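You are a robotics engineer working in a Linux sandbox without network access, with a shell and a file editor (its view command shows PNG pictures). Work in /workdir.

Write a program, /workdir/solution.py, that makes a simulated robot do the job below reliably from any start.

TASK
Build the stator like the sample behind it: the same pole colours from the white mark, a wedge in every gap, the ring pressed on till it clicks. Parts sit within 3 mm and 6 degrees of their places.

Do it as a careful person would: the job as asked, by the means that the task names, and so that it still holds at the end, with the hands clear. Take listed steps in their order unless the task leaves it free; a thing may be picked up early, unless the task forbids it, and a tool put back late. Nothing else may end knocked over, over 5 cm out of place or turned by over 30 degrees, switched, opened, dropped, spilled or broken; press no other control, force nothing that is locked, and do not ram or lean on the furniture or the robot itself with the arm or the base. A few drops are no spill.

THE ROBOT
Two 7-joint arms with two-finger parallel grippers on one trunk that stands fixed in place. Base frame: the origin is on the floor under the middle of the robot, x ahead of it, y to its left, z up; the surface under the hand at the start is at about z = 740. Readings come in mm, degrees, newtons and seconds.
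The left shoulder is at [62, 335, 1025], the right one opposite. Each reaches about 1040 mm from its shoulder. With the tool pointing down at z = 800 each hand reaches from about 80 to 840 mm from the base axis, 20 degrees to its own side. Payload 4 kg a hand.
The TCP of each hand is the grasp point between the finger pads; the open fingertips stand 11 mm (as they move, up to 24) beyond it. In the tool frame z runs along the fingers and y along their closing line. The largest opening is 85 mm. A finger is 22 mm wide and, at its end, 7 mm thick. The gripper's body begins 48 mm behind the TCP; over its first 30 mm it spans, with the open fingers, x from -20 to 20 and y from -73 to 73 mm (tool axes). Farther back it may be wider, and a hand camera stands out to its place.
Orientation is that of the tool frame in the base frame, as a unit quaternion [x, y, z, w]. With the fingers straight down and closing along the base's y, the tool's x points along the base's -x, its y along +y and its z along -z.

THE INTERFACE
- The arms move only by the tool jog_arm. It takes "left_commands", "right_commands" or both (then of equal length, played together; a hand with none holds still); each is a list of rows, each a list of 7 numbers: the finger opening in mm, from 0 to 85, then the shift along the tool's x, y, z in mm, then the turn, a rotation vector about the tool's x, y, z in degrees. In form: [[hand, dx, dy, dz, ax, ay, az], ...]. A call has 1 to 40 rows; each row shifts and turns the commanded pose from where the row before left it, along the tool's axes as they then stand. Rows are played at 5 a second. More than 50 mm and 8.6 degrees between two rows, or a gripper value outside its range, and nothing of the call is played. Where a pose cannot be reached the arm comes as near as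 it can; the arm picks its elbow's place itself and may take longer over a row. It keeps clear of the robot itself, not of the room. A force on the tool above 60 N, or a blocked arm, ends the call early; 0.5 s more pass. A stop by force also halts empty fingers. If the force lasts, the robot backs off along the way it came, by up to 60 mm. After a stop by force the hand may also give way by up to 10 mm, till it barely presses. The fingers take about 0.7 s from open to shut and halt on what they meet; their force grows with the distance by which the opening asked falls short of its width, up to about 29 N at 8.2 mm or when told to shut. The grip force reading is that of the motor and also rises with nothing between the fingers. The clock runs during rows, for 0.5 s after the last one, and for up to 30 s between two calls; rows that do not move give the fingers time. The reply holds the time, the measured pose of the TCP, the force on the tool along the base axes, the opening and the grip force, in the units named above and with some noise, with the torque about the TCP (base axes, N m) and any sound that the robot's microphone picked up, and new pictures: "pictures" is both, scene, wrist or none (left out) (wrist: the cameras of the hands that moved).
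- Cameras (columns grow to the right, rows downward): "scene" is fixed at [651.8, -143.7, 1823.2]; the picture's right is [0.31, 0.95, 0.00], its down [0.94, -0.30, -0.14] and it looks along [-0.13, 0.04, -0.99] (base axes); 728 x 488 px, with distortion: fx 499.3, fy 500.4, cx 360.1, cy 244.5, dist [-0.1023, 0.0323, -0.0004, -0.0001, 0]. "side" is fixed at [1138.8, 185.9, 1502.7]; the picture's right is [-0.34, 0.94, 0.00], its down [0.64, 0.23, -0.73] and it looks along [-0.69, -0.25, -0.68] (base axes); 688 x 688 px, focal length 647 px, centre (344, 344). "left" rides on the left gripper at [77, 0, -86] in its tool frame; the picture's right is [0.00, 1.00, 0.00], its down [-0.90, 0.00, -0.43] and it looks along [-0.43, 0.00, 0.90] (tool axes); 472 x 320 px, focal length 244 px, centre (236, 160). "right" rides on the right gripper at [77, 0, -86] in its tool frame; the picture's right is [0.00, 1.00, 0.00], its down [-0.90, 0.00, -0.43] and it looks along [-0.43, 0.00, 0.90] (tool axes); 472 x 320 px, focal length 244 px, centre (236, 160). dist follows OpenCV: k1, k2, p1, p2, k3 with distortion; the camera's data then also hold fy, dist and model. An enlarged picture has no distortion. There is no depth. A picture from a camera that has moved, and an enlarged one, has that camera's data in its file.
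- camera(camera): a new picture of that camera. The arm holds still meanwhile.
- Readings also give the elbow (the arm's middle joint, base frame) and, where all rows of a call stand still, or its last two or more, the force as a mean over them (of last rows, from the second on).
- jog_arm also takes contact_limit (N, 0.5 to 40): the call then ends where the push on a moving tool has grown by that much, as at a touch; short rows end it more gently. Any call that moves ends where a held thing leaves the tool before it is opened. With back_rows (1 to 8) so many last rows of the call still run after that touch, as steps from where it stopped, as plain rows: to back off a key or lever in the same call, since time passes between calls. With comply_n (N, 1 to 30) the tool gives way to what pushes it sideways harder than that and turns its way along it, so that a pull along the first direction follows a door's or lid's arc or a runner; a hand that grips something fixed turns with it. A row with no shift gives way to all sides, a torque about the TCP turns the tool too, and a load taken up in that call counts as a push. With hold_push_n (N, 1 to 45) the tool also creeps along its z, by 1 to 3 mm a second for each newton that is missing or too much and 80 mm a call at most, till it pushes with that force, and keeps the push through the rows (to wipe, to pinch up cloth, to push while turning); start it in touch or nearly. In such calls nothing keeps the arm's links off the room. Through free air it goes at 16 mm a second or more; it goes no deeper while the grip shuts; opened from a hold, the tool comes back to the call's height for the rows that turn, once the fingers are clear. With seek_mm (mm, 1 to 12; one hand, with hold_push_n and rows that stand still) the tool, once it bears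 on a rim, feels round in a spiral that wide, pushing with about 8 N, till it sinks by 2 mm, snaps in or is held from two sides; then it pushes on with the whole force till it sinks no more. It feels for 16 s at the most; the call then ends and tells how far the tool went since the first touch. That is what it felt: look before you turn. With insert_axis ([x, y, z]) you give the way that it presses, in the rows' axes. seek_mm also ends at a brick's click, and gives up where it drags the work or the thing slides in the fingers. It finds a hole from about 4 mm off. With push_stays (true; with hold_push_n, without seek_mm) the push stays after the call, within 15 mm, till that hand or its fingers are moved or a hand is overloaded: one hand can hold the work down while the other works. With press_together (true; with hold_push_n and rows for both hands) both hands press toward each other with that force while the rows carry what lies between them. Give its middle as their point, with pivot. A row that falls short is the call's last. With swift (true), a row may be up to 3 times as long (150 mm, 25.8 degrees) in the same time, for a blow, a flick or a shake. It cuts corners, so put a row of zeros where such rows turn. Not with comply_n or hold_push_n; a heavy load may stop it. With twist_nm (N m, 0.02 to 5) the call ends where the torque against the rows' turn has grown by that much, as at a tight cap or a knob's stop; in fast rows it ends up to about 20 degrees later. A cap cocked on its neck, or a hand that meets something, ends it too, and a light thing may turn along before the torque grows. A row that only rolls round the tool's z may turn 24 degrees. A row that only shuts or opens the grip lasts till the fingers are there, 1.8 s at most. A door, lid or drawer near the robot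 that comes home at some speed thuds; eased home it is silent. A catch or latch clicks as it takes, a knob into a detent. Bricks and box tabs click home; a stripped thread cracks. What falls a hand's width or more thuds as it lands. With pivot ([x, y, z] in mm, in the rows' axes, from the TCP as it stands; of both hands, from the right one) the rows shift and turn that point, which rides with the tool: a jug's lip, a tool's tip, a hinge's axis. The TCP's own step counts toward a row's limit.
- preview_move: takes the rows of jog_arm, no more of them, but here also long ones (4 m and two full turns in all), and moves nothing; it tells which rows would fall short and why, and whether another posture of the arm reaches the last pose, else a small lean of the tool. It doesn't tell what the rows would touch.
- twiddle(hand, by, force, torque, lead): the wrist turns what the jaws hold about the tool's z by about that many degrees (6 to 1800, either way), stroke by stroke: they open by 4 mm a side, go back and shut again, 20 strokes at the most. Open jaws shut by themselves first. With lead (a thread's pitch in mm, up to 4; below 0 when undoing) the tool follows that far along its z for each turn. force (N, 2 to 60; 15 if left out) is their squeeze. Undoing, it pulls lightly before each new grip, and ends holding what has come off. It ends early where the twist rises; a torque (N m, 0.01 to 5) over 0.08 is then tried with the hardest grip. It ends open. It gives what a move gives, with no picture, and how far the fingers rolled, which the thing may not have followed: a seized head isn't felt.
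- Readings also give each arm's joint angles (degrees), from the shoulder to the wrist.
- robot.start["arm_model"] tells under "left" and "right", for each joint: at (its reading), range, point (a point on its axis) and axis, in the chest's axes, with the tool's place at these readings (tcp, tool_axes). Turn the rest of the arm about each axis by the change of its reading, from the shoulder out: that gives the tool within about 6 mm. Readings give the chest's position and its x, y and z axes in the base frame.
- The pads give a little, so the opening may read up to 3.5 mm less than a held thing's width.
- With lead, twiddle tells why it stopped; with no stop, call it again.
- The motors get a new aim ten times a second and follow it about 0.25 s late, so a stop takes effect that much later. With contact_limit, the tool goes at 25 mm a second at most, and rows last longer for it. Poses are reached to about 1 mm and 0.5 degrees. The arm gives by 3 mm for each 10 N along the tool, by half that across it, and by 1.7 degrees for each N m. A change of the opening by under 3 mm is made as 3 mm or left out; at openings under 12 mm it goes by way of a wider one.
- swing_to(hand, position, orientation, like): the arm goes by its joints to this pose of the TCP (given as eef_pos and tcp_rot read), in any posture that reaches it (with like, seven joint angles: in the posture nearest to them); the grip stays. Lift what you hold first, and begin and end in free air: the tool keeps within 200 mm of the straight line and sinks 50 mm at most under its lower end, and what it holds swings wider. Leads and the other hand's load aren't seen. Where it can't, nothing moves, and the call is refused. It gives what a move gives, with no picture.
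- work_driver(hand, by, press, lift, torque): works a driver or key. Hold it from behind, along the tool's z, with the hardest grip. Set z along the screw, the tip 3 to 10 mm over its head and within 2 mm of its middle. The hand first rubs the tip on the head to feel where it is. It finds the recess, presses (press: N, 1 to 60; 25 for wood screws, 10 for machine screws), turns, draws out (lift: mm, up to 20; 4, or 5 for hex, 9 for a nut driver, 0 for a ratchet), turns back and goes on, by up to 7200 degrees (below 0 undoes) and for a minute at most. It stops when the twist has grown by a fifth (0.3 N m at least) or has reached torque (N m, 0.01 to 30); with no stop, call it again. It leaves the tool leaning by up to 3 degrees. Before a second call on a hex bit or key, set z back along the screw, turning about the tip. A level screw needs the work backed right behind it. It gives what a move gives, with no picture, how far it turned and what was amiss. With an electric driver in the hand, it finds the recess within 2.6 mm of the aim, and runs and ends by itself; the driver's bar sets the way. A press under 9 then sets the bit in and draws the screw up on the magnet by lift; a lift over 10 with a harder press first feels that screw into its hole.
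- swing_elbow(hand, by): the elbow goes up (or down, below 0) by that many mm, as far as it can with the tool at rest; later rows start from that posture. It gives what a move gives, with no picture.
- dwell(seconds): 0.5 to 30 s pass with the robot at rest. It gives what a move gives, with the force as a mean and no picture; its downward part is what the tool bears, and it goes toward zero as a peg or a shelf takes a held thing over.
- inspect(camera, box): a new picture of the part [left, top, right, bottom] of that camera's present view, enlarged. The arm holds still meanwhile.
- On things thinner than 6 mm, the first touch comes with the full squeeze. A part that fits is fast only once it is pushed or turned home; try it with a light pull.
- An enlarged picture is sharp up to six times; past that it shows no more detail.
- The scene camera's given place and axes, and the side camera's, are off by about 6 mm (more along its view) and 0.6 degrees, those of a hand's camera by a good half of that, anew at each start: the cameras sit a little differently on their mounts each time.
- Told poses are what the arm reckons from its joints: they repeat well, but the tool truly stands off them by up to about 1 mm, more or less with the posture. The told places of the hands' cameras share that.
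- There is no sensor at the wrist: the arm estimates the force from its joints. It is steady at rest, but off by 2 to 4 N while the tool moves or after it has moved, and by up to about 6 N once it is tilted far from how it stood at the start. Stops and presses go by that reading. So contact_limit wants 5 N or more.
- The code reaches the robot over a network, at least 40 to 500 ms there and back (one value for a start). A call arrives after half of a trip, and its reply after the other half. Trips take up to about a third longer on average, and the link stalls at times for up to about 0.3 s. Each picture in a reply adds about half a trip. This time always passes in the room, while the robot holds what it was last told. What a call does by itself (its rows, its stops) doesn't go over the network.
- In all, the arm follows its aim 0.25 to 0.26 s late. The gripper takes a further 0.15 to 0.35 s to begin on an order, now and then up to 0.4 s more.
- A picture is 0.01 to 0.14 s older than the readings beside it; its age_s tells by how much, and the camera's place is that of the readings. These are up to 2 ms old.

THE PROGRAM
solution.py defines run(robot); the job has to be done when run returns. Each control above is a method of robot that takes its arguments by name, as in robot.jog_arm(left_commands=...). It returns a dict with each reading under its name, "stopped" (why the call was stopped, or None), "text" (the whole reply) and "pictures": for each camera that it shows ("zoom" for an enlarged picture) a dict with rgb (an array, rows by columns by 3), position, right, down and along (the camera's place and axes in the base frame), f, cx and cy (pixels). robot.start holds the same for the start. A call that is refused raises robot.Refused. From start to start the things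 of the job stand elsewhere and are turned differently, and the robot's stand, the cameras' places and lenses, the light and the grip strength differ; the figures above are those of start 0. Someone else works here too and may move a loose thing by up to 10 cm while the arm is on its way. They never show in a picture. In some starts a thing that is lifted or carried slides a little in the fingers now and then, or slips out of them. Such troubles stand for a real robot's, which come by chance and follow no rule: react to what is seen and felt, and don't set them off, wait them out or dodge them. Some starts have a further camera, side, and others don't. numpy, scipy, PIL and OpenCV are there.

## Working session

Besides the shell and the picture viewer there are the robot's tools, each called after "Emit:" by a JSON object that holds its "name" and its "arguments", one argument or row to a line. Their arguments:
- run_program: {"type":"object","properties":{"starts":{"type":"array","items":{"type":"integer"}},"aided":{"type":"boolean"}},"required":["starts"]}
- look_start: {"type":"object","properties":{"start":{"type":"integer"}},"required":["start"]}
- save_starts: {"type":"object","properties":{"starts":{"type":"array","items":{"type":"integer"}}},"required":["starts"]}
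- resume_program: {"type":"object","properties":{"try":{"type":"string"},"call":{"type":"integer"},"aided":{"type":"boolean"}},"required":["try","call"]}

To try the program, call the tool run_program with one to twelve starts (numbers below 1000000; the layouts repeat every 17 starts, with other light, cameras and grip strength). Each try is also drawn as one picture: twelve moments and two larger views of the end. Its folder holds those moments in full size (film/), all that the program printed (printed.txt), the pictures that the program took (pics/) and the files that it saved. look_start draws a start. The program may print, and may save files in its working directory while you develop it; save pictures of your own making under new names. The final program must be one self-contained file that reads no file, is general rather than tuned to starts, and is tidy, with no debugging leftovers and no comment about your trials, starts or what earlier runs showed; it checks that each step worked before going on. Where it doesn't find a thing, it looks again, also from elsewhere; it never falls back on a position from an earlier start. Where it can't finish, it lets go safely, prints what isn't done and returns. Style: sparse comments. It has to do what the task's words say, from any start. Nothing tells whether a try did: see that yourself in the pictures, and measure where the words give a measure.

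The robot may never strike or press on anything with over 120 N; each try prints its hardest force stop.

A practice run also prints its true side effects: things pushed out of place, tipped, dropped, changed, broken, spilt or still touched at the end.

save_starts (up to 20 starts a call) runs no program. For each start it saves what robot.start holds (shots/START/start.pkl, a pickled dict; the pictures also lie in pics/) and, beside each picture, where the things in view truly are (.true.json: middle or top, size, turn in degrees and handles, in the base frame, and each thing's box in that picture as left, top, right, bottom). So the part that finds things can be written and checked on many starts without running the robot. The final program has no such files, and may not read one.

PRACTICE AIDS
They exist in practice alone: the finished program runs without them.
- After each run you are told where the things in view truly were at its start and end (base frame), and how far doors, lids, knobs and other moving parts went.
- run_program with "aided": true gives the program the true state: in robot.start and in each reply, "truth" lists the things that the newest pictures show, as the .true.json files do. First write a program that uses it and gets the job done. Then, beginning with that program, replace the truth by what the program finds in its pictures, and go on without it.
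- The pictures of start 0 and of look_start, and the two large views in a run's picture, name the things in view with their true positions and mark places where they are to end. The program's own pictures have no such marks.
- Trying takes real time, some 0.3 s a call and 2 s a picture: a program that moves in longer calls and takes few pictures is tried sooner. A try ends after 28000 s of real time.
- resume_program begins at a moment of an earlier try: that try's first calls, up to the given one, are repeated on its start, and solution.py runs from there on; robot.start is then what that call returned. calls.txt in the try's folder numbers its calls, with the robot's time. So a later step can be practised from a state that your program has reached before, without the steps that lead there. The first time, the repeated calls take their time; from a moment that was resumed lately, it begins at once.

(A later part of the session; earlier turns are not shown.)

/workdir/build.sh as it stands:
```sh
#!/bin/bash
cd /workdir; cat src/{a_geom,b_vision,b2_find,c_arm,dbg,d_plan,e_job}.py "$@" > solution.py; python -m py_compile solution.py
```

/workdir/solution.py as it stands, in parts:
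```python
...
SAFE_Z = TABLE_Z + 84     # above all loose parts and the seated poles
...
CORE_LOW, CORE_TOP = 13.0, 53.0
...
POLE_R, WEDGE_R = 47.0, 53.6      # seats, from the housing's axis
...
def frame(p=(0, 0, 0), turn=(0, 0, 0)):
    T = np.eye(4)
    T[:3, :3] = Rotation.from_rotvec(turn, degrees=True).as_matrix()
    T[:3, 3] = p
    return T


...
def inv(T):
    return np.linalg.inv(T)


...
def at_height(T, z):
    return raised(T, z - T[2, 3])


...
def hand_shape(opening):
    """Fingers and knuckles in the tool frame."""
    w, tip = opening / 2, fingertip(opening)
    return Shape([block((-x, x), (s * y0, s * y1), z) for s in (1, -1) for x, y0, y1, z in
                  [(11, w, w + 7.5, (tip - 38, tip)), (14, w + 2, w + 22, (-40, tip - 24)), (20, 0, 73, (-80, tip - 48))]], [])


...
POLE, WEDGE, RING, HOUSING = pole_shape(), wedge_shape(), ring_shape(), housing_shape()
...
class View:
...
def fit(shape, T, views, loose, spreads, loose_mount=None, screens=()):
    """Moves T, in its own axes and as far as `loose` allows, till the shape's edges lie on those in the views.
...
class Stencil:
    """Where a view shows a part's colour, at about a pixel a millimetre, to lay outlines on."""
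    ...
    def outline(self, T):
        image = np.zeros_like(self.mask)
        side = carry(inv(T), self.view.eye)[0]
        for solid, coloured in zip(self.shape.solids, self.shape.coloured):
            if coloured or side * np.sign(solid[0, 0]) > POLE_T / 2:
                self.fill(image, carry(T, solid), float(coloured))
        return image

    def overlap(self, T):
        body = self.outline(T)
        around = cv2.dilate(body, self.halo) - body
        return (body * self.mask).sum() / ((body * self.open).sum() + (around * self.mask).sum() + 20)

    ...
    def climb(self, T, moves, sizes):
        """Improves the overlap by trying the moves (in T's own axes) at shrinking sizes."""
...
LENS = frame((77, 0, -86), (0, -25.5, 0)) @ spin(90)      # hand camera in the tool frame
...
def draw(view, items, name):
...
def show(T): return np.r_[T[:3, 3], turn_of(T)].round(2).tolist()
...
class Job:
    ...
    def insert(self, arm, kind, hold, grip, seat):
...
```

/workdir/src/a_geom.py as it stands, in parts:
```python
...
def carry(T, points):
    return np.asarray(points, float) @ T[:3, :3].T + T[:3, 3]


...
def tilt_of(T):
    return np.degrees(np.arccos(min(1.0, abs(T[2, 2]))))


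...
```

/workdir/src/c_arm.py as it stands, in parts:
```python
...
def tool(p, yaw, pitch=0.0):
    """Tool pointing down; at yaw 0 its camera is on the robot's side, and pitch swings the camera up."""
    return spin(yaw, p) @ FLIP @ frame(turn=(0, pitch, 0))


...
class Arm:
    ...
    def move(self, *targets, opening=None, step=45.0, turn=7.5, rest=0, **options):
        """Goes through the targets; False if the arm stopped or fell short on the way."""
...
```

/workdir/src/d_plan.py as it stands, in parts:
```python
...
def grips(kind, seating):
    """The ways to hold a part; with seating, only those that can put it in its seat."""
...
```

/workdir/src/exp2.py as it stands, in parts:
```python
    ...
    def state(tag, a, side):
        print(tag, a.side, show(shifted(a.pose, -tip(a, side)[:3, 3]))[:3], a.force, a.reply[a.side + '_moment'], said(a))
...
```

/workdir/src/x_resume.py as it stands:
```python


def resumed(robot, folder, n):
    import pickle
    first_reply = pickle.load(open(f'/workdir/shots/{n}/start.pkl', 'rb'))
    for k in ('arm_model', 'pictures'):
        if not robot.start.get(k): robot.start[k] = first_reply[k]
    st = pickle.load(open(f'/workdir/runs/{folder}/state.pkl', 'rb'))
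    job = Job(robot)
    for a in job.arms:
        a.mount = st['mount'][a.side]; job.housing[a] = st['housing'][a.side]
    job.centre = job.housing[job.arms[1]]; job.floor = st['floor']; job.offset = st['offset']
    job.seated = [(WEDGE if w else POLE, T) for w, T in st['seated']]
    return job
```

```bash
cd /workdir && ls runs; ls runs/014_start14 | head -50; cat runs/014_start14/printed.txt | cut -c1-260 | tail -70
```

```text
002_start0
003_start0
004_start0
005_start0
007_start0
008_start0
009_start0
010_start0
011_start0
012_start0
013_start0
014_start1
014_start13
014_start14
014_start2
calls.txt
d001_cal.png
d002_cal.png
d003_mark.png
d004_sample.png
d005_find.png
d006_hover.png
d007_held.png
d008_seated.png
d009_find.png
d010_hover.png
d011_held.png
d012_seated.png
d013_find.png
d014_hover.png
d015_held.png
d016_held.png
d017_held.png
d018_seated.png
d019_find.png
d020_hover.png
d021_held.png
d022_seated.png
d023_find.png
d024_hover.png
d025_held.png
d026_held.png
d027_held.png
d028_held.png
d029_held.png
film
film.png
pics
printed.txt
solution.py
state.pkl
survey [0. 0.] [852.   8.] [('r', 672, 218), ('r', 712, 152), ('y', 605, 65), ('y', 508, -35), ('b', 530, 52), ('b', 512, 130), ('w', 660, -335), ('w', 525, -328), ('w', 580, -362), ('w', 612, -505), ('w', 522, -405), ('w', 682, -415), ('w', 535, 488), ('w', 7
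   view [650.96, -122.68, 808.54, 0.03, -0.05, -0.58] 0.9
   view [656.65, -120.72, 809.78, 0.04, -0.02, -0.42] 0.87
   view [655.78, -115.55, 808.16, 0.03, 0.01, -0.45] 0.83
   view [650.04, -116.13, 806.64, 0.03, 0.02, -0.54] 0.86
left housing [653.16, -119.14, 807.02, 0.13, -0.03, -0.09] 0.85 mount [2.65, 2.17, 1.82, 0.22, 0.3, -0.33]
   view [653.15, -119.33, 805.58, 0.1, -0.03, -0.37] 0.89
   view [654.4, -118.27, 805.84, 0.11, -0.01, -0.36] 0.87
   view [655.79, -119.03, 805.9, 0.15, -0.0, -0.38] 0.89
   view [654.79, -120.95, 805.91, 0.14, -0.05, -0.4] 0.88
right housing [654.44, -119.56, 806.89, 0.13, 0.02, -0.4] 0.87 mount [-0.14, 2.27, -0.48, 0.15, 0.13, 0.07]
survey [-8. 12.] [844.  19.] [('r', 664, 230), ('r', 704, 164), ('y', 597, 77), ('y', 500, -23), ('b', 522, 64), ('b', 504, 144), ('w', 647, -326), ('w', 572, -350), ('w', 604, -493), ('w', 517, -316), ('w', 512, -393), ('w', 674, -403), ('w', 527, 500), ('w',
mark 179.59720671698904
sample [845.65, 18.43, 801.24, 0.01, -0.01, 0.0] 0.68 176.0
[[0.97, 0.0, 0.0], [0.0, 1.0, 0.0], [0.0, 0.0, 0.98], [1.0, 0.0, 0.0], [0.0, 0.99, 0.0], [0.0, 0.0, 0.89]]
['red', 'yellow', 'blue', 'red', 'yellow', 'blue']
blue to 120 by right from [522.  64.] t 76.6
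  locate blue [529.31, 63.2, 740.51, 0.0, 0.0, -176.26] 0.83 0.28 ERR [-0.7, 0.2, 0.5] -2 tilt 0
  plan 1.8 w 24.8 tilt 0 twist -142 -1
  hover [530.37, 63.25, 740.69, 0.0, -0.0, -174.97] 0.97 0.88 ERR [0.4, 0.2, 0.7] -1 tilt 0
  grip 25.1 [1.7 0.  3.2] [-0.39, 0.43, -0.9, 0.09, -0.24, 0.08]
  measure [-1.49, 0.17, -0.41, -0.07, 1.08, -0.11] 0.98 0.89 H [-0.25, -0.06, 0.17, 0.0, -0.01, -0.03] 0.94 25.1 [ 1.   0.7 -1.3]
  down True 2 [-0.07, 1.02, 2.2, 0.19, -0.22, 0.32] [ 3.1 -1.5  1.5] 25.1 
  seated [0.31, 0.28, 0.72, -0.16, 0.14, -0.33] 0.97 ERR [-0.6, 1.5, 0.7] -1 tilt 0 []
red to 180 by left from [664. 230.] t 40.0
  locate red [662.5, 226.81, 739.83, 0.0, -0.0, 101.9] 0.93 0.04 ERR [-3.5, -1.2, -0.2] -0 tilt 0
  plan 6.1 w 24.8 tilt 32 twist 46 -52
  hover [663.19, 227.04, 739.86, 0.0, -0.0, 101.86] 1.0 0.95 ERR [-2.8, -1.0, -0.1] -0 tilt 0
  grip 25.1 [-0.3  0.   0.9] [0.25, -0.69, -0.14, 0.18, -0.13, -0.38]
  measure [-0.32, -0.35, -0.26, 0.44, -0.45, 0.22] 0.9 0.97 H [-0.08, -0.28, -0.04, -0.0, -0.0, 0.05] 0.89 25.1 [ 0.6  0.9 -3. ]
  down True 2 [1.34, 0.28, 2.76, -0.43, -0.33, 0.05] [ 1.6 -2.4 -2.7] 25.1 
  seated [-0.12, 0.09, 0.73, -0.09, -0.22, -0.05] 1.0 ERR [-2.0, 1.3, 0.7] -0 tilt 0 []
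yellow to 60 by right from [500. -23.] t 112.3
  locate yellow [497.05, -15.37, 740.09, 0.0, -0.0, 22.86] 0.87 0.07 ERR [-2.0, -0.4, 0.1] -1 tilt 0
  plan 0.0 w 24.8 tilt 0 twist 62 -62
  hover [497.3, -14.63, 740.05, 0.0, 0.0, 23.56] 0.96 0.9 ERR [-1.7, 0.4, 0.0] -0 tilt 0
  grip 25.1 [ 0.9 -0.6  3.8] [0.11, -0.18, 0.06, -0.1, 0.06, 0.05]
  measure [0.45, -0.29, 0.09, 0.24, -0.28, -0.57] 0.88 0.94 H [-0.16, 0.41, -0.1, 0.0, -0.0, -0.06] 0.95 25.1 [ 0.5 -0.9 -1.6]
  down False 2 [0.56, 1.32, 37.43, 0.56, -0.08, -0.09] [ 2.4 -1.5 -1.6] 25.1 ["stopped in row 13 (right hand): the force on the tool changed by as much as was asked; the commanded pose now lies on the row's line, as far along as the tool got"]
  measure [-0.08, -0.11, 0.02, 0.09, -0.08, 0.05] 0.91 0.94 H [-0.34, 0.41, 0.02, -0.0, -0.0, -0.08] 0.93 25.1 [ 1.4 -1.  -0.5]
  down False 2 [-1.77, -0.93, 38.94, -0.13, 0.1, 0.36] [ 1.2 -2.4  0.5] 25.1 ["stopped in row 13 (right hand): the force on the tool changed by as much as was asked; the commanded pose now lies on the row's line, as far along as the tool got"]
  measure [1.57, -0.86, -0.01, -0.19, -1.37, -0.07] 0.93 0.98 H [-0.18, 0.48, 0.19, -0.0, 0.0, -0.05] 0.96 25.1 [ 3.1  0.3 -1. ]
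  down True 2 [0.02, 0.49, 2.14, 0.17, -0.07, -0.11] [ 3.7 -2.7  1.1] 25.1 
  seated [0.06, 0.29, -0.02, -0.07, 0.06, 0.28] 0.99 ERR [0.0, 0.2, -0.0] -1 tilt 0 []
yellow to -120 by left from [597.  77.] t 147.9
   off [-1.9, -0.57, -2.02, 0.22, -0.38, -0.18]
  locate yellow [599.38, 75.81, 740.5, -0.0, 0.0, -55.27] 0.93 0.09 ERR [-2.6, 0.8, 0.5] -0 tilt 0
  plan 1.3 w 24.8 tilt 16 twist -112 19
  hover [599.63, 75.57, 740.55, -0.0, 0.0, -55.59] 0.99 0.9 ERR [-2.4, 0.6, 0.6] -1 tilt 0
  grip 25.1 [-1.2  1.1  2.6] [0.79, -0.61, -0.2, 0.16, 0.06, 0.27]
  measure [-0.09, 0.2, -0.28, -0.13, 0.12, -0.09] 0.94 0.88 H [0.29, 0.1, 0.04, 0.0, -0.0, -0.02] 0.92 25.1 [-1.1  0.9 -1.7]
  down True 2 [-0.06, -3.11, 3.46, -0.7, 0.15, -0.07] [ 6.  -0.2 -0.1] 25.1 
  seated [0.04, -0.14, 0.41, 0.12, -0.02, 0.05] 0.99 ERR [-2.3, 0.4, 0.6] -0 tilt 0 []
red to 0 by left from [704. 164.] t 223.3
  locate red [709.0, 163.58, 740.44, 0.01, 0.01, -51.32] 0.92 0.07 ERR [-3.0, 0.6, 0.4] -0 tilt 0
  plan 0.9 w 24.8 tilt 8 twist 72 -38
  hover [709.93, 164.03, 740.38, 0.0, 0.01, -51.11] 0.96 0.92 ERR [-2.1, 1.0, 0.4] -0 tilt 0
  grip 25.1 [-4.1  1.   2.7] [-0.1, 0.59, -1.84, 0.23, 0.24, 0.26]
  measure [-0.34, -0.18, 0.74, -0.31, 0.15, 0.12] 0.55 0.8 H [-0.16, 0.17, 0.18, -0.01, 0.0, 0.04] 0.88 25.1 [-0.8  1.4 -1.6]
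  down False 2 [0.1, -0.23, 53.44, -0.31, 0.04, 0.0] [-0.8  1.1  0.1] 25.1 ["stopped in row 9 (left hand): the force on the tool changed by as much as was asked; the commanded pose now lies on the row's line, as far along as the tool got"]
  measure [-0.91, 0.02, 0.39, -0.21, 0.65, 0.65] 0.64 0.78 H [-0.19, 0.1, 0.07, -0.01, 0.0, 0.0] 0.87 25.1 [-0.6  0.7 -2.7]
  down False 2 [-0.99, -0.2, 53.47, 0.05, 0.16, 0.24] [-1.1  1.6  1.6] 25.1 ["stopped in row 11 (left hand): the force on the tool changed by as much as was asked; the commanded pose now lies on the row's line, as far along as the tool got"]
  measure [-0.62, -0.89, 0.41, 0.27, 0.28, 0.29] 0.6 0.75 H [-0.23, 0.25, 0.13, -0.01, 0.01, 0.03] 0.84 25.1 [-0.6 -1.   0. ]
  down False 2 [0.54, 0.67, 53.33, 0.4, 0.1, -0.49] [-0.2  1.   1. ] 25.1 ["stopped in row 10 (left hand): the force on the tool changed by as much as was asked; the commanded pose now lies on the row's line, as far along as the tool got"]
  measure [-0.54, -0.5, 0.26, 0.01, 0.49, -0.1] 0.64 0.76 H [-0.3, 0.03, 0.36, -0.0, 0.01, 0.02] 0.85 25.1 [-1.1  1.2 -0.4]
  down False 2 [0.19, -0.86, 53.11, -0.41, -0.09, -0.09] [ 0.3  0.1 -1.4] 25.7 ["stopped in row 11 (left hand): the force on the tool changed by as much as was asked; the commanded pose now lies on the row's line, as far along as the tool got"]
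  measure [-0.35, -0.24, -0.03, 0.36, 0.24, 0.19] 0.59 0.74 H [-0.32, 0.11, -0.01, -0.01, 0.01, 0.04] 0.89 25.7 [-1.2  1.4 -1. ]
  down False 2 [0.04, -0.33, 52.67, 0.44, -0.34, 0.14] [0.5 1.2 2.3] 25.7 ["stopped in row 11 (left hand): the force on the tool changed by as much as was asked; the commanded pose now lies on the row's line, as far along as the tool got"]
TROUBLE the red pole does not go in [(25.7, []), (34.6, [])]
```

```bash
cd /workdir && cat my/mont.py; cat runs/014_start14/calls.txt | cut -c1-200 | tail -60; ls runs/014_start14/pics | tail -30
```

```text
import sys, cv2, numpy as np
out=sys.argv[1]; cols=int(sys.argv[2]); sc=float(sys.argv[3]); fs=sys.argv[4:]
ims=[cv2.imread(f) for f in fs]
ims=[cv2.resize(i,None,fx=sc,fy=sc,interpolation=cv2.INTER_CUBIC if sc>1 else cv2.INTER_AREA) for i in ims]
H=max(i.shape[0] for i in ims); W=max(i.shape[1] for i in ims)
rows=(len(ims)+cols-1)//cols
m=np.zeros((rows*H,cols*W,3),np.uint8)
for k,(i,f) in enumerate(zip(ims,fs)):
    cv2.putText(i,f.split('/')[-1][:-4],(4,16),0,0.5,(0,255,255),1)
    m[k//cols*H:k//cols*H+i.shape[0],k%cols*W:k%cols*W+i.shape[1]]=i
cv2.imwrite(out,m)
67 147.9 s jog_arm
68 148.0 s preview_move
69 153.8 s jog_arm
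70 154.0 s inspect
71 155.1 s preview_move
72 158.7 s jog_arm
73 158.9 s inspect
74 161.6 s jog_arm
75 163.7 s jog_arm
76 170.3 s jog_arm
77 170.4 s inspect
78 173.9 s jog_arm
79 175.7 s jog_arm
80 175.8 s inspect
81 179.6 s jog_arm
82 181.4 s jog_arm
83 181.5 s inspect
84 186.1 s jog_arm
85 187.7 s jog_arm
86 189.1 s jog_arm
87 189.2 s inspect
88 193.6 s jog_arm
89 193.7 s preview_move
90 199.5 s jog_arm
91 200.7 s jog_arm
92 200.8 s inspect
93 202.0 s preview_move
94 204.8 s jog_arm
95 204.9 s inspect
96 207.7 s jog_arm
97 209.7 s jog_arm
98 215.3 s jog_arm
99 215.5 s inspect
100 219.8 s jog_arm
101 221.9 s jog_arm
102 223.3 s jog_arm
103 223.4 s inspect
104 224.0 s preview_move
105 228.8 s jog_arm
106 229.0 s inspect
107 230.1 s preview_move
108 236.5 s jog_arm
109 236.6 s inspect
110 239.3 s jog_arm
111 241.4 s jog_arm
112 247.5 s jog_arm
113 247.6 s inspect
114 250.5 s jog_arm
115 252.3 s jog_arm
116 252.4 s inspect
117 255.6 s jog_arm
118 257.4 s jog_arm
119 257.6 s inspect
120 260.6 s jog_arm
121 262.5 s jog_arm
122 262.6 s inspect
123 265.8 s jog_arm
124 267.7 s jog_arm
125 267.8 s inspect
126 271.1 s jog_arm
096_zoom.json
096_zoom.png
100_zoom.json
100_zoom.png
103_zoom.json
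103_zoom.png
108_zoom.json
108_zoom.png
114_zoom.json
114_zoom.png
117_zoom.json
117_zoom.png
122_zoom.json
122_zoom.png
126_zoom.json
126_zoom.png
130_zoom.json
130_zoom.png
133_zoom.json
133_zoom.png
138_zoom.json
138_zoom.png
141_zoom.json
141_zoom.png
145_zoom.json
145_zoom.png
148_zoom.json
148_zoom.png
151_zoom.json
151_zoom.png
```

```bash
cd /workdir && ls runs/014_start14/pics | tr '\n' ' '; echo; cat runs/014_start14/pics/138_zoom.json; echo; tail -5 runs/014_start14/calls.txt; python my/mont.py my/m.png 3 1.3 runs/014_start14/pics/{130,133,138,141,145,151}_zoom.png
```

```text
000_left.json 000_left.png 000_right.json 000_right.png 000_scene.json 000_scene.png 000_side.json 000_side.png 004_scene.json 004_scene.png 008_zoom.json 008_zoom.png 011_zoom.json 011_zoom.png 015_zoom.json 015_zoom.png 018_zoom.json 018_zoom.png 023_zoom.json 023_zoom.png 027_zoom.json 027_zoom.png 031_zoom.json 031_zoom.png 034_zoom.json 034_zoom.png 037_scene.json 037_scene.png 041_zoom.json 041_zoom.png 044_zoom.json 044_zoom.png 048_zoom.json 048_zoom.png 052_zoom.json 052_zoom.png 057_zoom.json 057_zoom.png 062_zoom.json 062_zoom.png 067_zoom.json 067_zoom.png 072_zoom.json 072_zoom.png 078_zoom.json 078_zoom.png 083_zoom.json 083_zoom.png 088_zoom.json 088_zoom.png 091_zoom.json 091_zoom.png 096_zoom.json 096_zoom.png 100_zoom.json 100_zoom.png 103_zoom.json 103_zoom.png 108_zoom.json 108_zoom.png 114_zoom.json 114_zoom.png 117_zoom.json 117_zoom.png 122_zoom.json 122_zoom.png 126_zoom.json 126_zoom.png 130_zoom.json 130_zoom.png 133_zoom.json 133_zoom.png 138_zoom.json 138_zoom.png 141_zoom.json 141_zoom.png 145_zoom.json 145_zoom.png 148_zoom.json 148_zoom.png 151_zoom.json 151_zoom.png 
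{"position": [602.5, -179.8, 1010.3], "right": [-1.0, 0.006, -0.0041], "down": [0.0045, 0.9527, 0.304], "along": [0.0058, 0.3039, -0.9527], "f": 377.7, "cx": 247.6, "cy": 115.9, "age_s": 0.026}
122 262.6 s inspect
123 265.8 s jog_arm
124 267.7 s jog_arm
125 267.8 s inspect
126 271.1 s jog_arm
```

View /workdir/my/m.png

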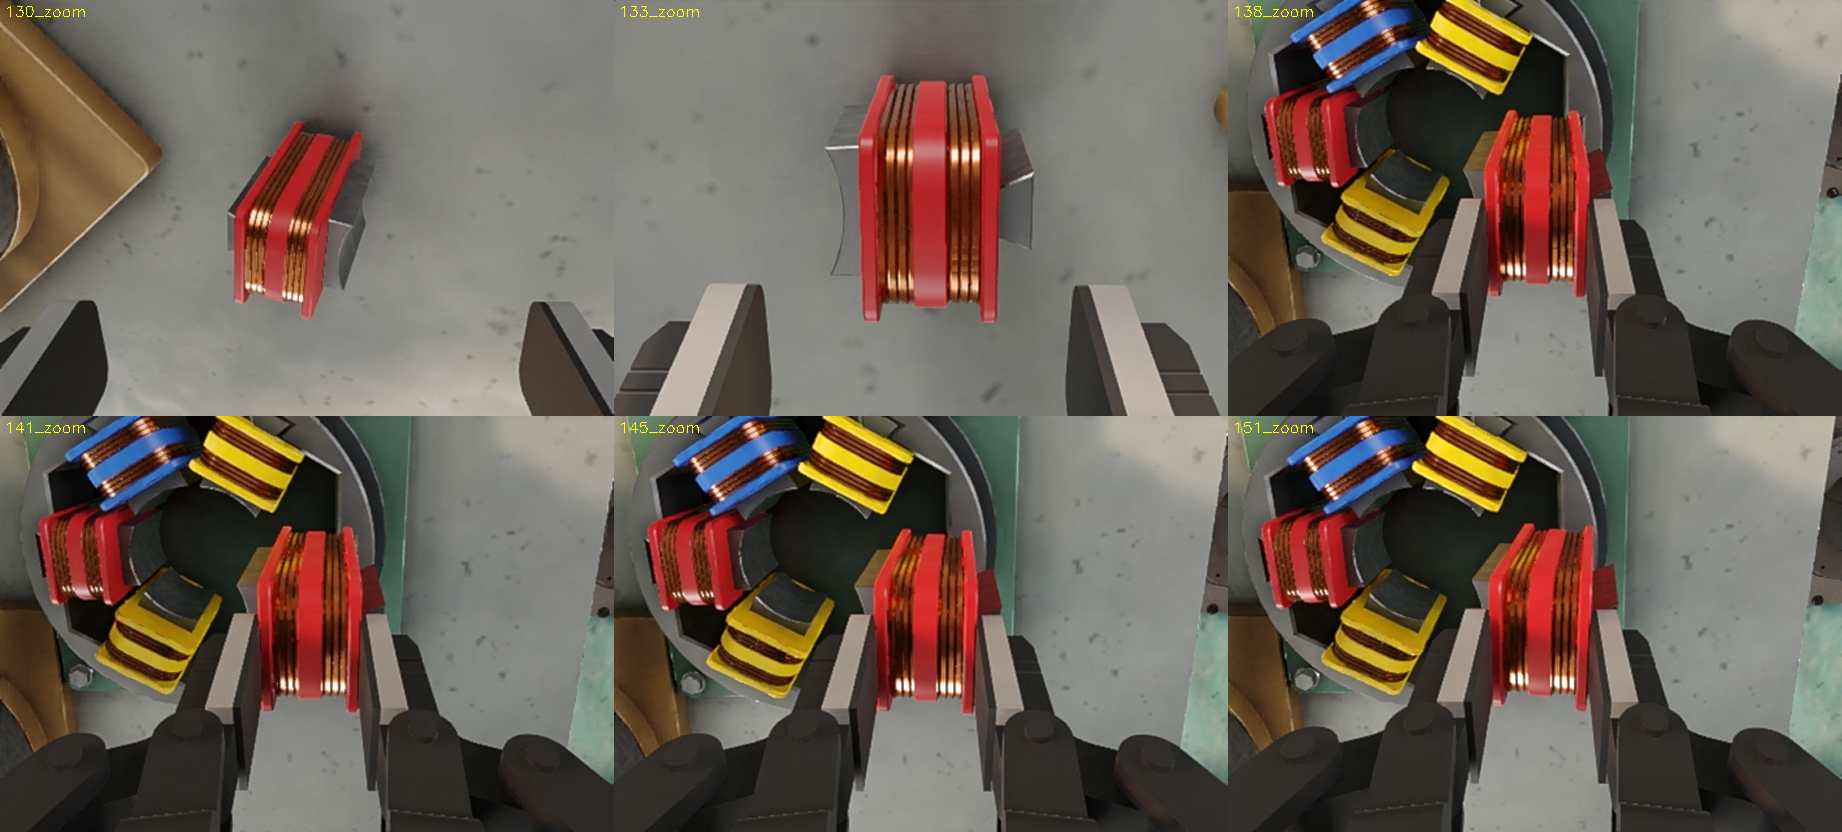

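```bash
cd /workdir && cat > my/t3.py <<'EOF'
import sys, json, pickle, time
sys.path.insert(0,'/workdir')
from solution import *
import os
def load(f):
    d=json.load(open(f+'.json')); d['rgb']=cv2.imread(f+'.png')[:,:,::-1].copy(); return d
st=pickle.load(open('runs/014_start14/state.pkl','rb'))
H=st['housing']['left']; mount=st['mount']['left']
os.chdir('my')
for n in (138,141,151):
    v=View(load(f'../runs/014_start14/pics/{n}_zoom'),mount)
    tcp=v.told@inv(LENS)
    v.screens=[(hand_shape(25.1),tcp)]
    P0=at_height(H@frame((POLE_R,0,-CORE_TOP)),SAFE_Z+10)
    t=time.time()
    P,share,_=fit(POLE,P0,[v],[2]*6,[2,1.2,.8,.5,.35])
    s=Stencil(v,'red',P0[:3,3])
    print(n,'plain',show(inv(P0)@P),round(share,2),round(s.overlap(P),2))
    res=[]
    for dy in (-8,-4,0,4,8):
      for dz in (-6,0,6):
        for ax in (-12,-6,0,6,12):
            T=P0@frame((0,0,58))@frame((0,dy,dz),(ax,0,0))@frame((0,0,-58))
            P,share,_=fit(POLE,T,[v],[2]*6,[2,1.2,.8,.5,.35])
            res.append((share,s.overlap(P),show(inv(P0)@P),P))
    res.sort(key=lambda r:-r[0])
    for r in res[:4]: print('   ',round(r[0],2),round(r[1],2),r[2])
    draw(v,[(POLE,res[0][3])],f'w{n}')
    print(time.time()-t)
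EOF
export OMP_NUM_THREADS=1; python my/t3.py; python my/mont.py my/m.png 3 0.65 my/d00?_w1*.png
```

```text
138 plain [-0.15, -0.01, -0.09, -0.22, -0.33, -0.4] 0.59 0.78
    0.77 0.74 [-0.1, -12.01, 0.93, -12.34, -0.38, -0.25]
    0.76 0.74 [-0.16, -16.13, -4.78, -11.65, -0.15, 0.05]
    0.75 0.73 [-0.18, -7.57, 0.83, -12.62, -0.29, -0.12]
    0.74 0.73 [-0.11, -4.4, 1.14, -11.91, -0.35, -0.01]
3.888822078704834
141 plain [0.1, 0.08, -0.2, -0.17, -0.56, -0.6] 0.66 0.79
    0.8 0.76 [-0.25, -11.74, 0.87, -12.22, -0.28, -0.27]
    0.79 0.75 [-0.2, -7.88, -4.46, -11.86, -0.2, 0.07]
    0.79 0.75 [-0.24, -7.87, 0.91, -12.05, -0.27, -0.17]
    0.78 0.77 [-0.15, -12.01, -4.56, -12.04, -0.24, 0.06]
4.030748605728149
151 plain [-0.08, 0.02, -0.04, 0.02, 0.13, 0.33] 0.61 0.76
    0.8 0.73 [0.06, -20.29, 1.46, -11.65, 0.11, -0.29]
    0.78 0.73 [0.07, -16.06, 1.19, -11.82, 0.16, -0.26]
    0.76 0.75 [0.01, -11.82, 0.92, -12.17, 0.15, 0.36]
    0.75 0.75 [-0.02, -7.51, 0.91, -12.35, 0.14, 0.49]
4.2735679149627686
```

View /workdir/my/m.png

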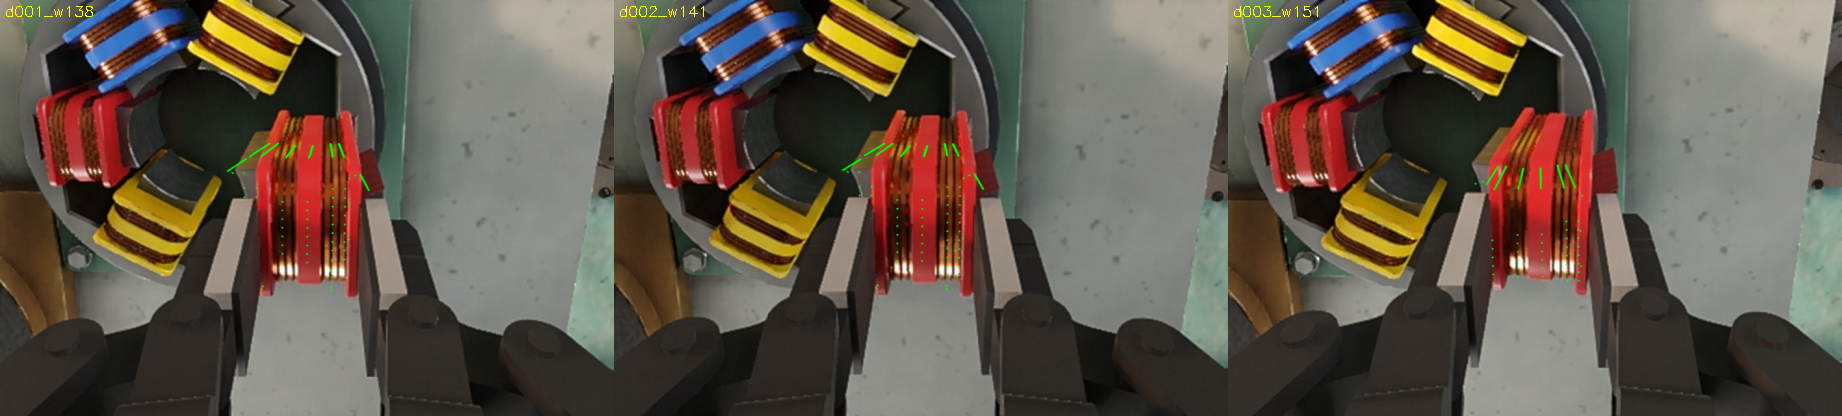

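```bash
cd /workdir && cat > my/t3.py <<'EOF'
import sys, json, pickle, time
sys.path.insert(0,'/workdir')
from solution import *
import os
def load(f):
    d=json.load(open(f+'.json')); d['rgb']=cv2.imread(f+'.png')[:,:,::-1].copy(); return d
st=pickle.load(open('runs/014_start14/state.pkl','rb'))
H=st['housing']['left']; mount=st['mount']['left']
os.chdir('my')
for n in (138,141,151):
    v=View(load(f'../runs/014_start14/pics/{n}_zoom'),mount)
    tcp=v.told@inv(LENS)
    v.screens=[(hand_shape(25.1),tcp)]
    P0=at_height(H@frame((POLE_R,0,-CORE_TOP)),SAFE_Z+10)
    t=time.time()
    s=Stencil(v,'red',P0[:3,3])
    moves=[(1,0,0,0,0,0),(0,1,0,0,0,0),(0,0,1,0,0,0),(0,1,0,1,0,0),(-1,0,0,0,1,0),(0,0,0,0,0,1)]
    c,P=s.climb(P0,moves,(3,1.5,0.7))
    print(n,'climb',round(c,2),show(inv(P0)@P))
    P,share,_=fit(POLE,P,[v],[2]*6,[2,1.2,.8,.5,.35])
    print(n,'fit',show(inv(P0)@P),round(share,2),round(s.overlap(P),2))
    draw(v,[(POLE,P)],f'w{n}')
    print(time.time()-t)
    cv2.imwrite(f'mask{n}.png',cv2.resize(np.dstack([s.mask,s.outline(P),s.mask])*255,(944,640)))
EOF
export OMP_NUM_THREADS=1; rm my/d00*; python my/t3.py; python my/mont.py my/m.png 2 1 my/d001_w138.png my/mask138.png my/d003_w151.png my/mask151.png
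```

```text
138 climb 0.94 [3.69, 2.98, 0.68, 0.9, -0.7, -0.02]
138 fit [3.84, 2.01, 0.7, 0.93, -0.79, 0.26] 0.93 0.94
0.47519779205322266
141 climb 0.95 [3.75, 2.94, 2.18, 0.8, -0.8, -0.05]
141 fit [4.27, 2.08, 2.55, 0.88, -1.29, -0.53] 0.96 0.93
0.4341709613800049
151 climb 0.96 [9.02, 2.66, 3.16, -0.82, -5.28, -3.23]
151 fit [9.75, 1.64, 3.48, -0.28, -6.39, -2.41] 0.97 0.92
0.5443484783172607[ WARN:0@1.189] global loadsave.cpp:1063 imwrite_ Unsupported depth image for selected encoder is fallbacked to CV_8U.
```

View /workdir/my/m.png

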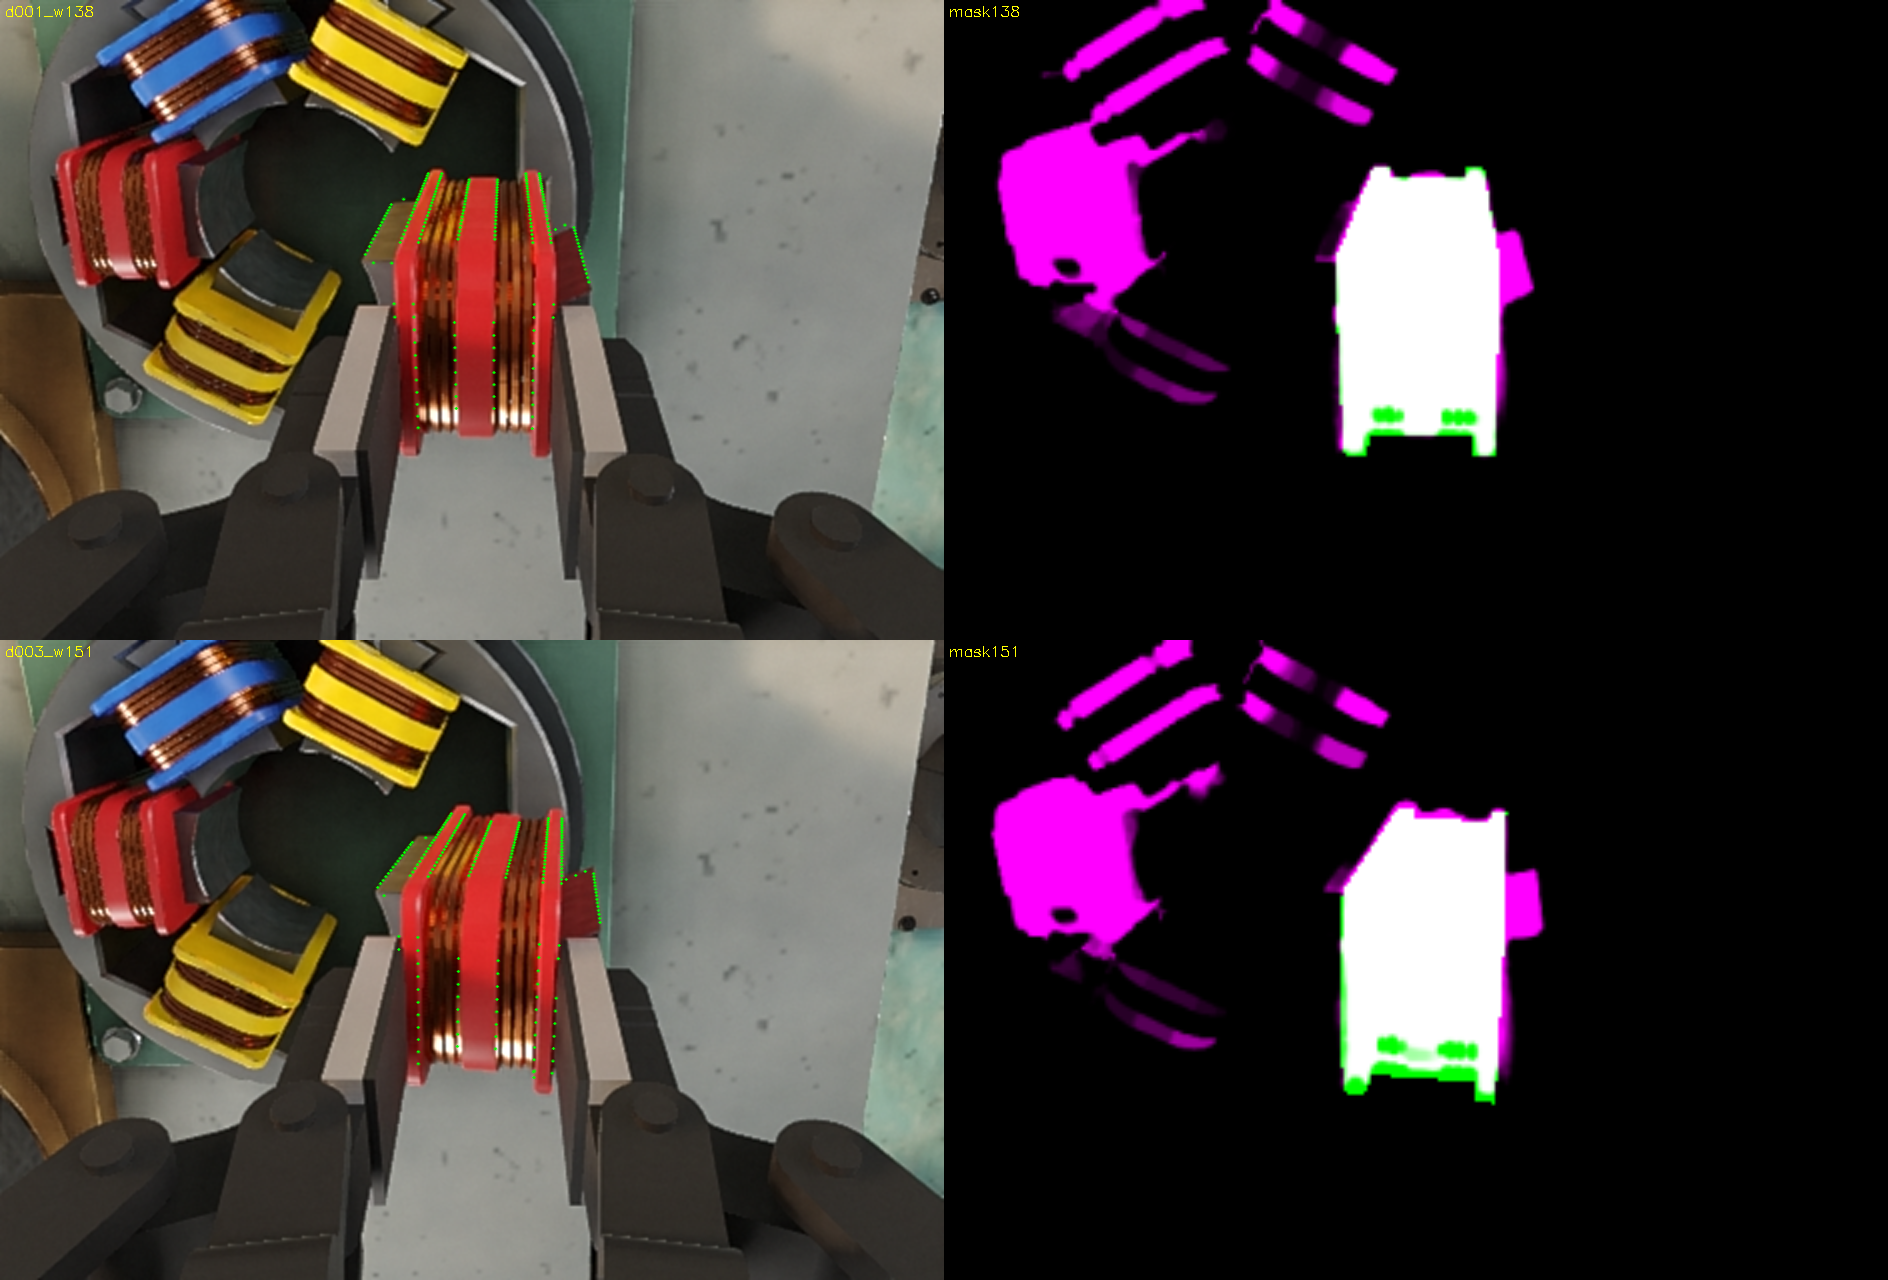

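```bash
cd /workdir && cat >> my/t3.py <<'EOF'
    print('   in tool: top', carry(inv(tcp)@P,(0,0,60)).round(1), 'bottom', carry(inv(tcp)@P,(0,0,0)).round(1), ' ideal-top', carry(inv(tcp)@P0,(0,0,60)).round(1), carry(inv(tcp)@P0,(0,0,0)).round(1))
for g in grips('red',True):
    if round(tilt_of(g.T))==8: print(carry(inv(g.T),(0,0,60)).round(1),carry(inv(g.T),(0,0,0)).round(1))
EOF
export OMP_NUM_THREADS=1; python my/t3.py 2>&1 | grep -v WARN
```

```text
138 climb 0.94 [3.69, 2.98, 0.68, 0.9, -0.7, -0.02]
138 fit [3.84, 2.01, 0.7, 0.93, -0.79, 0.26] 0.93 0.94
0.42585325241088867
   in tool: top [ 2.2  0.2 20.4] bottom [-5.1  1.2 80. ]  ideal-top [ 1.  -2.8 21. ] [-7.2 -2.6 80.4]
141 climb 0.95 [3.75, 2.94, 2.18, 0.8, -0.8, -0.05]
141 fit [4.27, 2.08, 2.55, 0.88, -1.29, -0.53] 0.96 0.93
0.4036409854888916
   in tool: top [ 2.7  0.1 18.5] bottom [-5.4  1.6 77.9]  ideal-top [ 1.1 -2.8 20.8] [-7.8 -2.7 80.1]
151 climb 0.96 [9.02, 2.66, 3.16, -0.82, -5.28, -3.23]
151 fit [9.75, 1.64, 3.48, -0.28, -6.39, -2.41] 0.97 0.92
0.5852375030517578
   in tool: top [ 3.1  0.1 16.7] bottom [-6.1  5.1 75.8]  ideal-top [ 0.5 -3.  19.4] [-8.4 -4.7 78.7]
[ 0.5 -0.  19.6] [-7.8 -0.  79. ]
[-0.5  0.  19.6] [ 7.8  0.  79. ]
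[ 0.5 -0.  19.6] [-7.8 -0.  79. ]
[-0.5  0.  19.6] [ 7.8  0.  79. ]
```

```bash
cd /workdir && cat > my/t4.py <<'EOF'
import sys, json, pickle, time
sys.path.insert(0,'/workdir')
from solution import *
for n in (0,1,2,13,14,20):
    s=pickle.load(open(f'shots/{n}/start.pkl','rb'))
    for side in ('left','right'):
        pose=frame(s[side+'_eef_pos'],Rotation.from_quat(s[side+'_tcp_rot']).as_rotvec(degrees=True))
        v=View(s['pictures'][side])
        print(n,side,show(inv(LENS)@inv(pose)@v.told),v.f,v.centre,v.rgb.shape)
print(s.keys())
EOF
python my/t4.py; cat runs/014_start14/pics/{133,138,141,145}_zoom.json; sed -n 100,127p runs/014_start14/calls.txt | head -5; head -c 1500 runs/014_start14/calls.txt
```

```text
0 left [-0.48, 1.36, 0.93, 0.0, -0.03, -0.09] 244.3 [236. 160.] (320, 472, 3)
0 right [-0.28, 0.25, 1.56, 0.02, -0.05, -0.13] 244.3 [236. 160.] (320, 472, 3)
1 left [1.0, -0.94, -0.12, -0.04, -0.05, -0.06] 244.3 [236. 160.] (320, 472, 3)
1 right [0.5, -0.92, 0.94, 0.03, -0.02, -0.12] 244.3 [236. 160.] (320, 472, 3)
2 left [-0.8, -1.04, -0.38, 0.02, 0.02, 0.06] 244.3 [236. 160.] (320, 472, 3)
2 right [-0.5, -0.61, 0.75, 0.11, 0.06, 0.05] 244.3 [236. 160.] (320, 472, 3)
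13 left [0.02, 0.91, 0.65, 0.03, -0.03, 0.04] 244.3 [236. 160.] (320, 472, 3)
13 right [0.0, 0.29, 1.25, -0.0, 0.08, 0.04] 244.3 [236. 160.] (320, 472, 3)
14 left [0.06, -1.39, -0.33, -0.01, 0.02, -0.03] 244.3 [236. 160.] (320, 472, 3)
14 right [0.4, -0.57, 0.89, 0.07, 0.03, 0.06] 244.3 [236. 160.] (320, 472, 3)
20 left [0.18, 0.32, 0.43, 0.09, 0.08, -0.03] 244.3 [236. 160.] (320, 472, 3)
20 right [0.0, 0.11, 0.94, -0.03, 0.08, -0.04] 244.3 [236. 160.] (320, 472, 3)
dict_keys(['stopped', 'text', 'time_s', 'left_eef_pos', 'left_tcp_rot', 'left_contact_force', 'left_moment', 'left_grip_width', 'left_grip_force', 'left_joint angles', 'left_elbow', 'right_eef_pos', 'right_tcp_rot', 'right_contact_force', 'right_moment', 'right_grip_width', 'right_grip_force', 'right_joint angles', 'right_elbow', 'chest position', 'chest axes', 'pictures', 'arm_model'])
{"position": [755.8, 200.2, 959.0], "right": [0.62, -0.7846, -0.0082], "down": [-0.747, -0.5934, 0.2997], "along": [-0.24, -0.1796, -0.954], "f": 685.8, "cx": 251.4, "cy": 146.0, "age_s": 0.043}{"position": [602.5, -179.8, 1010.3], "right": [-1.0, 0.006, -0.0041], "down": [0.0045, 0.9527, 0.304], "along": [0.0058, 0.3039, -0.9527], "f": 377.7, "cx": 247.6, "cy": 115.9, "age_s": 0.026}{"position": [602.7, -178.4, 1010.8], "right": [-1.0, 0.0074, -0.002], "down": [0.0065, 0.9561, 0.293], "along": [0.0041, 0.2929, -0.9562], "f": 375.9, "cx": 248.3, "cy": 115.4, "age_s": 0.019}{"position": [603.0, -177.3, 1009.9], "right": [-0.9997, 0.0233, 0.0132], "down": [0.0261, 0.9569, 0.2893], "along": [-0.0059, 0.2895, -0.9571], "f": 374.1, "cx": 249.8, "cy": 116.4, "age_s": 0.016}100 219.8 s jog_arm
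101 221.9 s jog_arm
102 223.3 s jog_arm
103 223.4 s inspect
104 224.0 s preview_move
1 4.9 s jog_arm
2 11.3 s jog_arm
3 11.4 s camera
4 14.1 s preview_move
5 19.4 s jog_arm
6 19.4 s inspect
7 19.8 s preview_move
8 23.7 s jog_arm
9 23.9 s inspect
10 24.2 s preview_move
11 27.7 s jog_arm
12 27.8 s inspect
13 28.2 s preview_move
14 32.0 s jog_arm
15 32.1 s inspect
16 40.0 s jog_arm
17 40.1 s preview_move
18 44.5 s jog_arm
19 44.7 s inspect
20 45.1 s preview_move
21 48.5 s jog_arm
22 48.9 s inspect
23 49.3 s preview_move
24 52.7 s jog_arm
25 52.9 s inspect
26 53.3 s preview_move
27 57.1 s jog_arm
28 57.2 s inspect
29 65.2 s jog_arm
30 65.3 s camera
31 68.3 s preview_move
32 73.4 s jog_arm
33 73.5 s inspect
34 74.1 s preview_move
35 76.6 s jog_arm
36 76.7 s inspect
37 77.5 s preview_move
38 80.2 s jog_arm
39 80.3 s inspect
40 81.2 s preview_move
41 89.9 s jog_arm
42 90.0 s inspect
43 92.8 s jog_arm
44 94.6 s jog_arm
45 100.1 s jog_arm
46 100.2 s inspect
47 104.7 s jog_arm
48 106.3 s jog_arm
49 107.8 s jog_arm
50 107.9 s inspect
51 112.3 s jog_arm
52 112.4 s preview_move
53 116.7 s jog_arm
54 116.8 s inspect
55 117.9 s preview_move
56 118.7 s jog_arm
57 124.8 s jog_arm
58 124.8 s inspect
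59 127.6 s jog_arm
60 129.4 s jog_arm
61 135.1 s jog_arm
62 135.2 s inspect
63 139.4 s jog_arm
64 141.0 s jog_arm
65 142.5 s jog_arm
66 142.6 s inspect
67 147.9 s jog_arm
68 148.0 s preview_move
69 153.8 s jog_arm
70 154.0 s inspect
71 155.1 s preview_move
72 158.7 s jog_arm
73 158.9 s inspect
74 161.6 s jog_arm
75 163.7 s jog_arm
76 170.3 s jog_arm
77 170.4 s inspect
78 173.9 s jo
```

```bash
cd /workdir && cp solution.py my/sol_v1.py && cat > src/exp3.py <<'EOF'


def run(robot):
    def pose(r, side='left'):
        return frame(r[side + '_eef_pos'], Rotation.from_quat(r[side + '_tcp_rot']).as_rotvec(degrees=True))
    print('start', show(pose(robot.start)), robot.start['text'][:1500])
    for i in range(2):
        r = robot.inspect(camera='left', box=[100, 60, 400, 264])
        print(list(r.keys()))
        v = View(r['pictures']['zoom'])
        print('cam', show(v.told @ inv(LENS)), 'left_eef_pos' in r and show(pose(r)))
        r = robot.camera(camera='left')
        v = View(r['pictures']['left'])
        print('cam', show(v.told @ inv(LENS)), 'left_eef_pos' in r and show(pose(r)))
        r = robot.dwell(seconds=1)
        print('dwell', show(pose(r)))
EOF
./build.sh src/exp3.py
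```

```text
(no output)
```

Emit:
{"name": "resume_program", "arguments": {
  "try": "014_start14",
  "call": 112,
  "aided": true
}}

```text
start 14: the program ran to its end; ended at 251 s after 6 calls; force stops 0; side effects: pole is still touched; picture: runs/015_start14/film.png
truly, at the start (base frame, mm): red pole middle [712.0, 163.0, 773.0], turned -51.0 degrees; coil wedge middle [515.0, -314.0, 766.0], turned -58.0 degrees; yellow pole middle [499.0, -15.0, 773.0], turned 24.0 degrees; coil wedge middle [508.0, -393.0, 766.0], turned -20.0 degrees; blue pole middle [500.0, 153.0, 773.0], turned -162.0 degrees; coil wedge middle [597.0, -500.0, 766.0], turned 167.0 degrees; red pole middle [666.0, 228.0, 773.0], turned 102.0 degrees; coil wedge middle [649.0, -322.0, 766.0], turned -106.0 degrees; yellow pole middle [602.0, 75.0, 773.0], turned -55.0 degrees; coil wedge middle [565.0, -351.0, 766.0], turned 116.0 degrees; blue pole middle [530.0, 63.0, 773.0], turned -174.0 degrees; coil wedge middle [673.0, -407.0, 766.0], turned 76.0 degrees; locking ring middle [849.0, -299.0, 756.0], turned -44.0 degrees
truly, at the end (base frame, mm): red pole middle [604.0, -120.0, 866.0], turned 180.0 degrees; coil wedge middle [515.0, -314.0, 766.0], turned -58.0 degrees; yellow pole middle [631.0, -161.0, 787.0], turned -119.0 degrees; coil wedge middle [508.0, -393.0, 766.0], turned -20.0 degrees; blue pole middle [500.0, 153.0, 773.0], turned -162.0 degrees; coil wedge middle [597.0, -500.0, 766.0], turned 167.0 degrees; red pole middle [702.0, -120.0, 787.0], turned 0.0 degrees; coil wedge middle [649.0, -322.0, 766.0], turned -106.0 degrees; yellow pole middle [679.0, -79.0, 787.0], turned 60.0 degrees; coil wedge middle [565.0, -351.0,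 766.0], turned 116.0 degrees; blue pole middle [679.0, -162.0, 787.0], turned -60.0 degrees; coil wedge middle [673.0, -407.0, 766.0], turned 76.0 degrees; locking ring middle [849.0, -299.0, 756.0], turned -44.0 degrees; sample stator middle [847.0, 19.0, 815.0], turned -92.0 degrees
start [604.8, -115.7, 914.7, 122.8, -123.67, 8.73] time_s: 247.5
left_eef_pos: [604.8, -115.7, 914.7]
left_tcp_rot: [-0.703, 0.708, -0.05, -0.048]
left_contact_force: [-0.8, 1.4, -1.6]
left_mean force: [-0.57, 1.57, -1.54]
left_moment: [-0.14, 0.2, 0.19]
left_grip_width: 25.1
left_grip_force: 35.5
left_joint angles: [31.9, 60.8, -18.4, 32.9, 10.3, 82.4, 49.0]
left_elbow: [374.0, 141.0, 1232.1]
right_eef_pos: [258.3, -598.8, 999.2]
right_tcp_rot: [0.966, 0.257, 0.002, 0.002]
right_contact_force: [1.5, -1.2, 2.1]
right_mean force: [1.57, -1.2, 2.11]
right_moment: [-0.02, 0.1, -0.04]
right_grip_width: 34.6
right_grip_force: 0.0
right_joint angles: [-18.8, 6.9, 39.6, 109.7, -5.1, 64.7, 90.2]
right_elbow: [110.0, -353.9, 1442.1]
left joints allow a turn about the tool's z of: [130.0, -240.0]
chest position: [0.2, 0.2, 1024.8]
chest axes: [[1.0, 0.0, -0.0001], [0.0, 1.0, 0.0], [0.0001, 0.0, 1.0]]
['stopped', 'text', '1.57 times; it has an f, cx and cy of its own', 'truth', 'pictures']
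cam [603.27, -115.31, 914.73, 122.95, -123.7, 8.65] False
cam [603.27, -115.31, 914.73, 122.96, -123.7, 8.65] False
dwell [604.8, -115.6, 914.6, 122.88, -123.76, 8.57]
['stopped', 'text', '1.57 times; it has an f, cx and cy of its own', 'truth', 'pictures']
cam [603.26, -115.31, 914.63, 122.96, -123.7, 8.65] False
cam [603.25, -115.31, 914.63, 122.96, -123.69, 8.65] False
dwell [604.9, -115.6, 914.6, 122.88, -123.76, 8.57]
```

```bash
cd /workdir && cat > src/exp3.py <<'EOF'


def run(robot):
    job = resumed(robot, '014_start14', 14)
    for arm in job.arms:
        arm.opening = 0 if arm.side == 'left' else 40
        y = arm.sign
        for T in (tool((604, -115, 1000), 90), tool((500, 300 * y, 1000), 150 * y), tool((500, 300 * y, 1000), 60 * y), tool((750, 300 * y, 1000), 240 * y),
                  tool((500, 600 * y, 1000), 180 * y), tool((600, 300 * y, 1000), 180 * y, 30), arm.home)[arm.side == 'right':]:
            arm.move(T, rest=2)
            r = robot.inspect(camera=arm.side, box=[100, 60, 400, 264])
            C = View(r['pictures']['zoom']).told @ inv(LENS)
            print(arm.side, T[:3, 3], 'base', (C - arm.pose)[:3, 3].round(2), 'tool', show(inv(arm.pose) @ C), 'track', show(inv(T) @ arm.pose))
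EOF
./build.sh src/x_resume.py src/exp3.py
```

```text
(no output)
```

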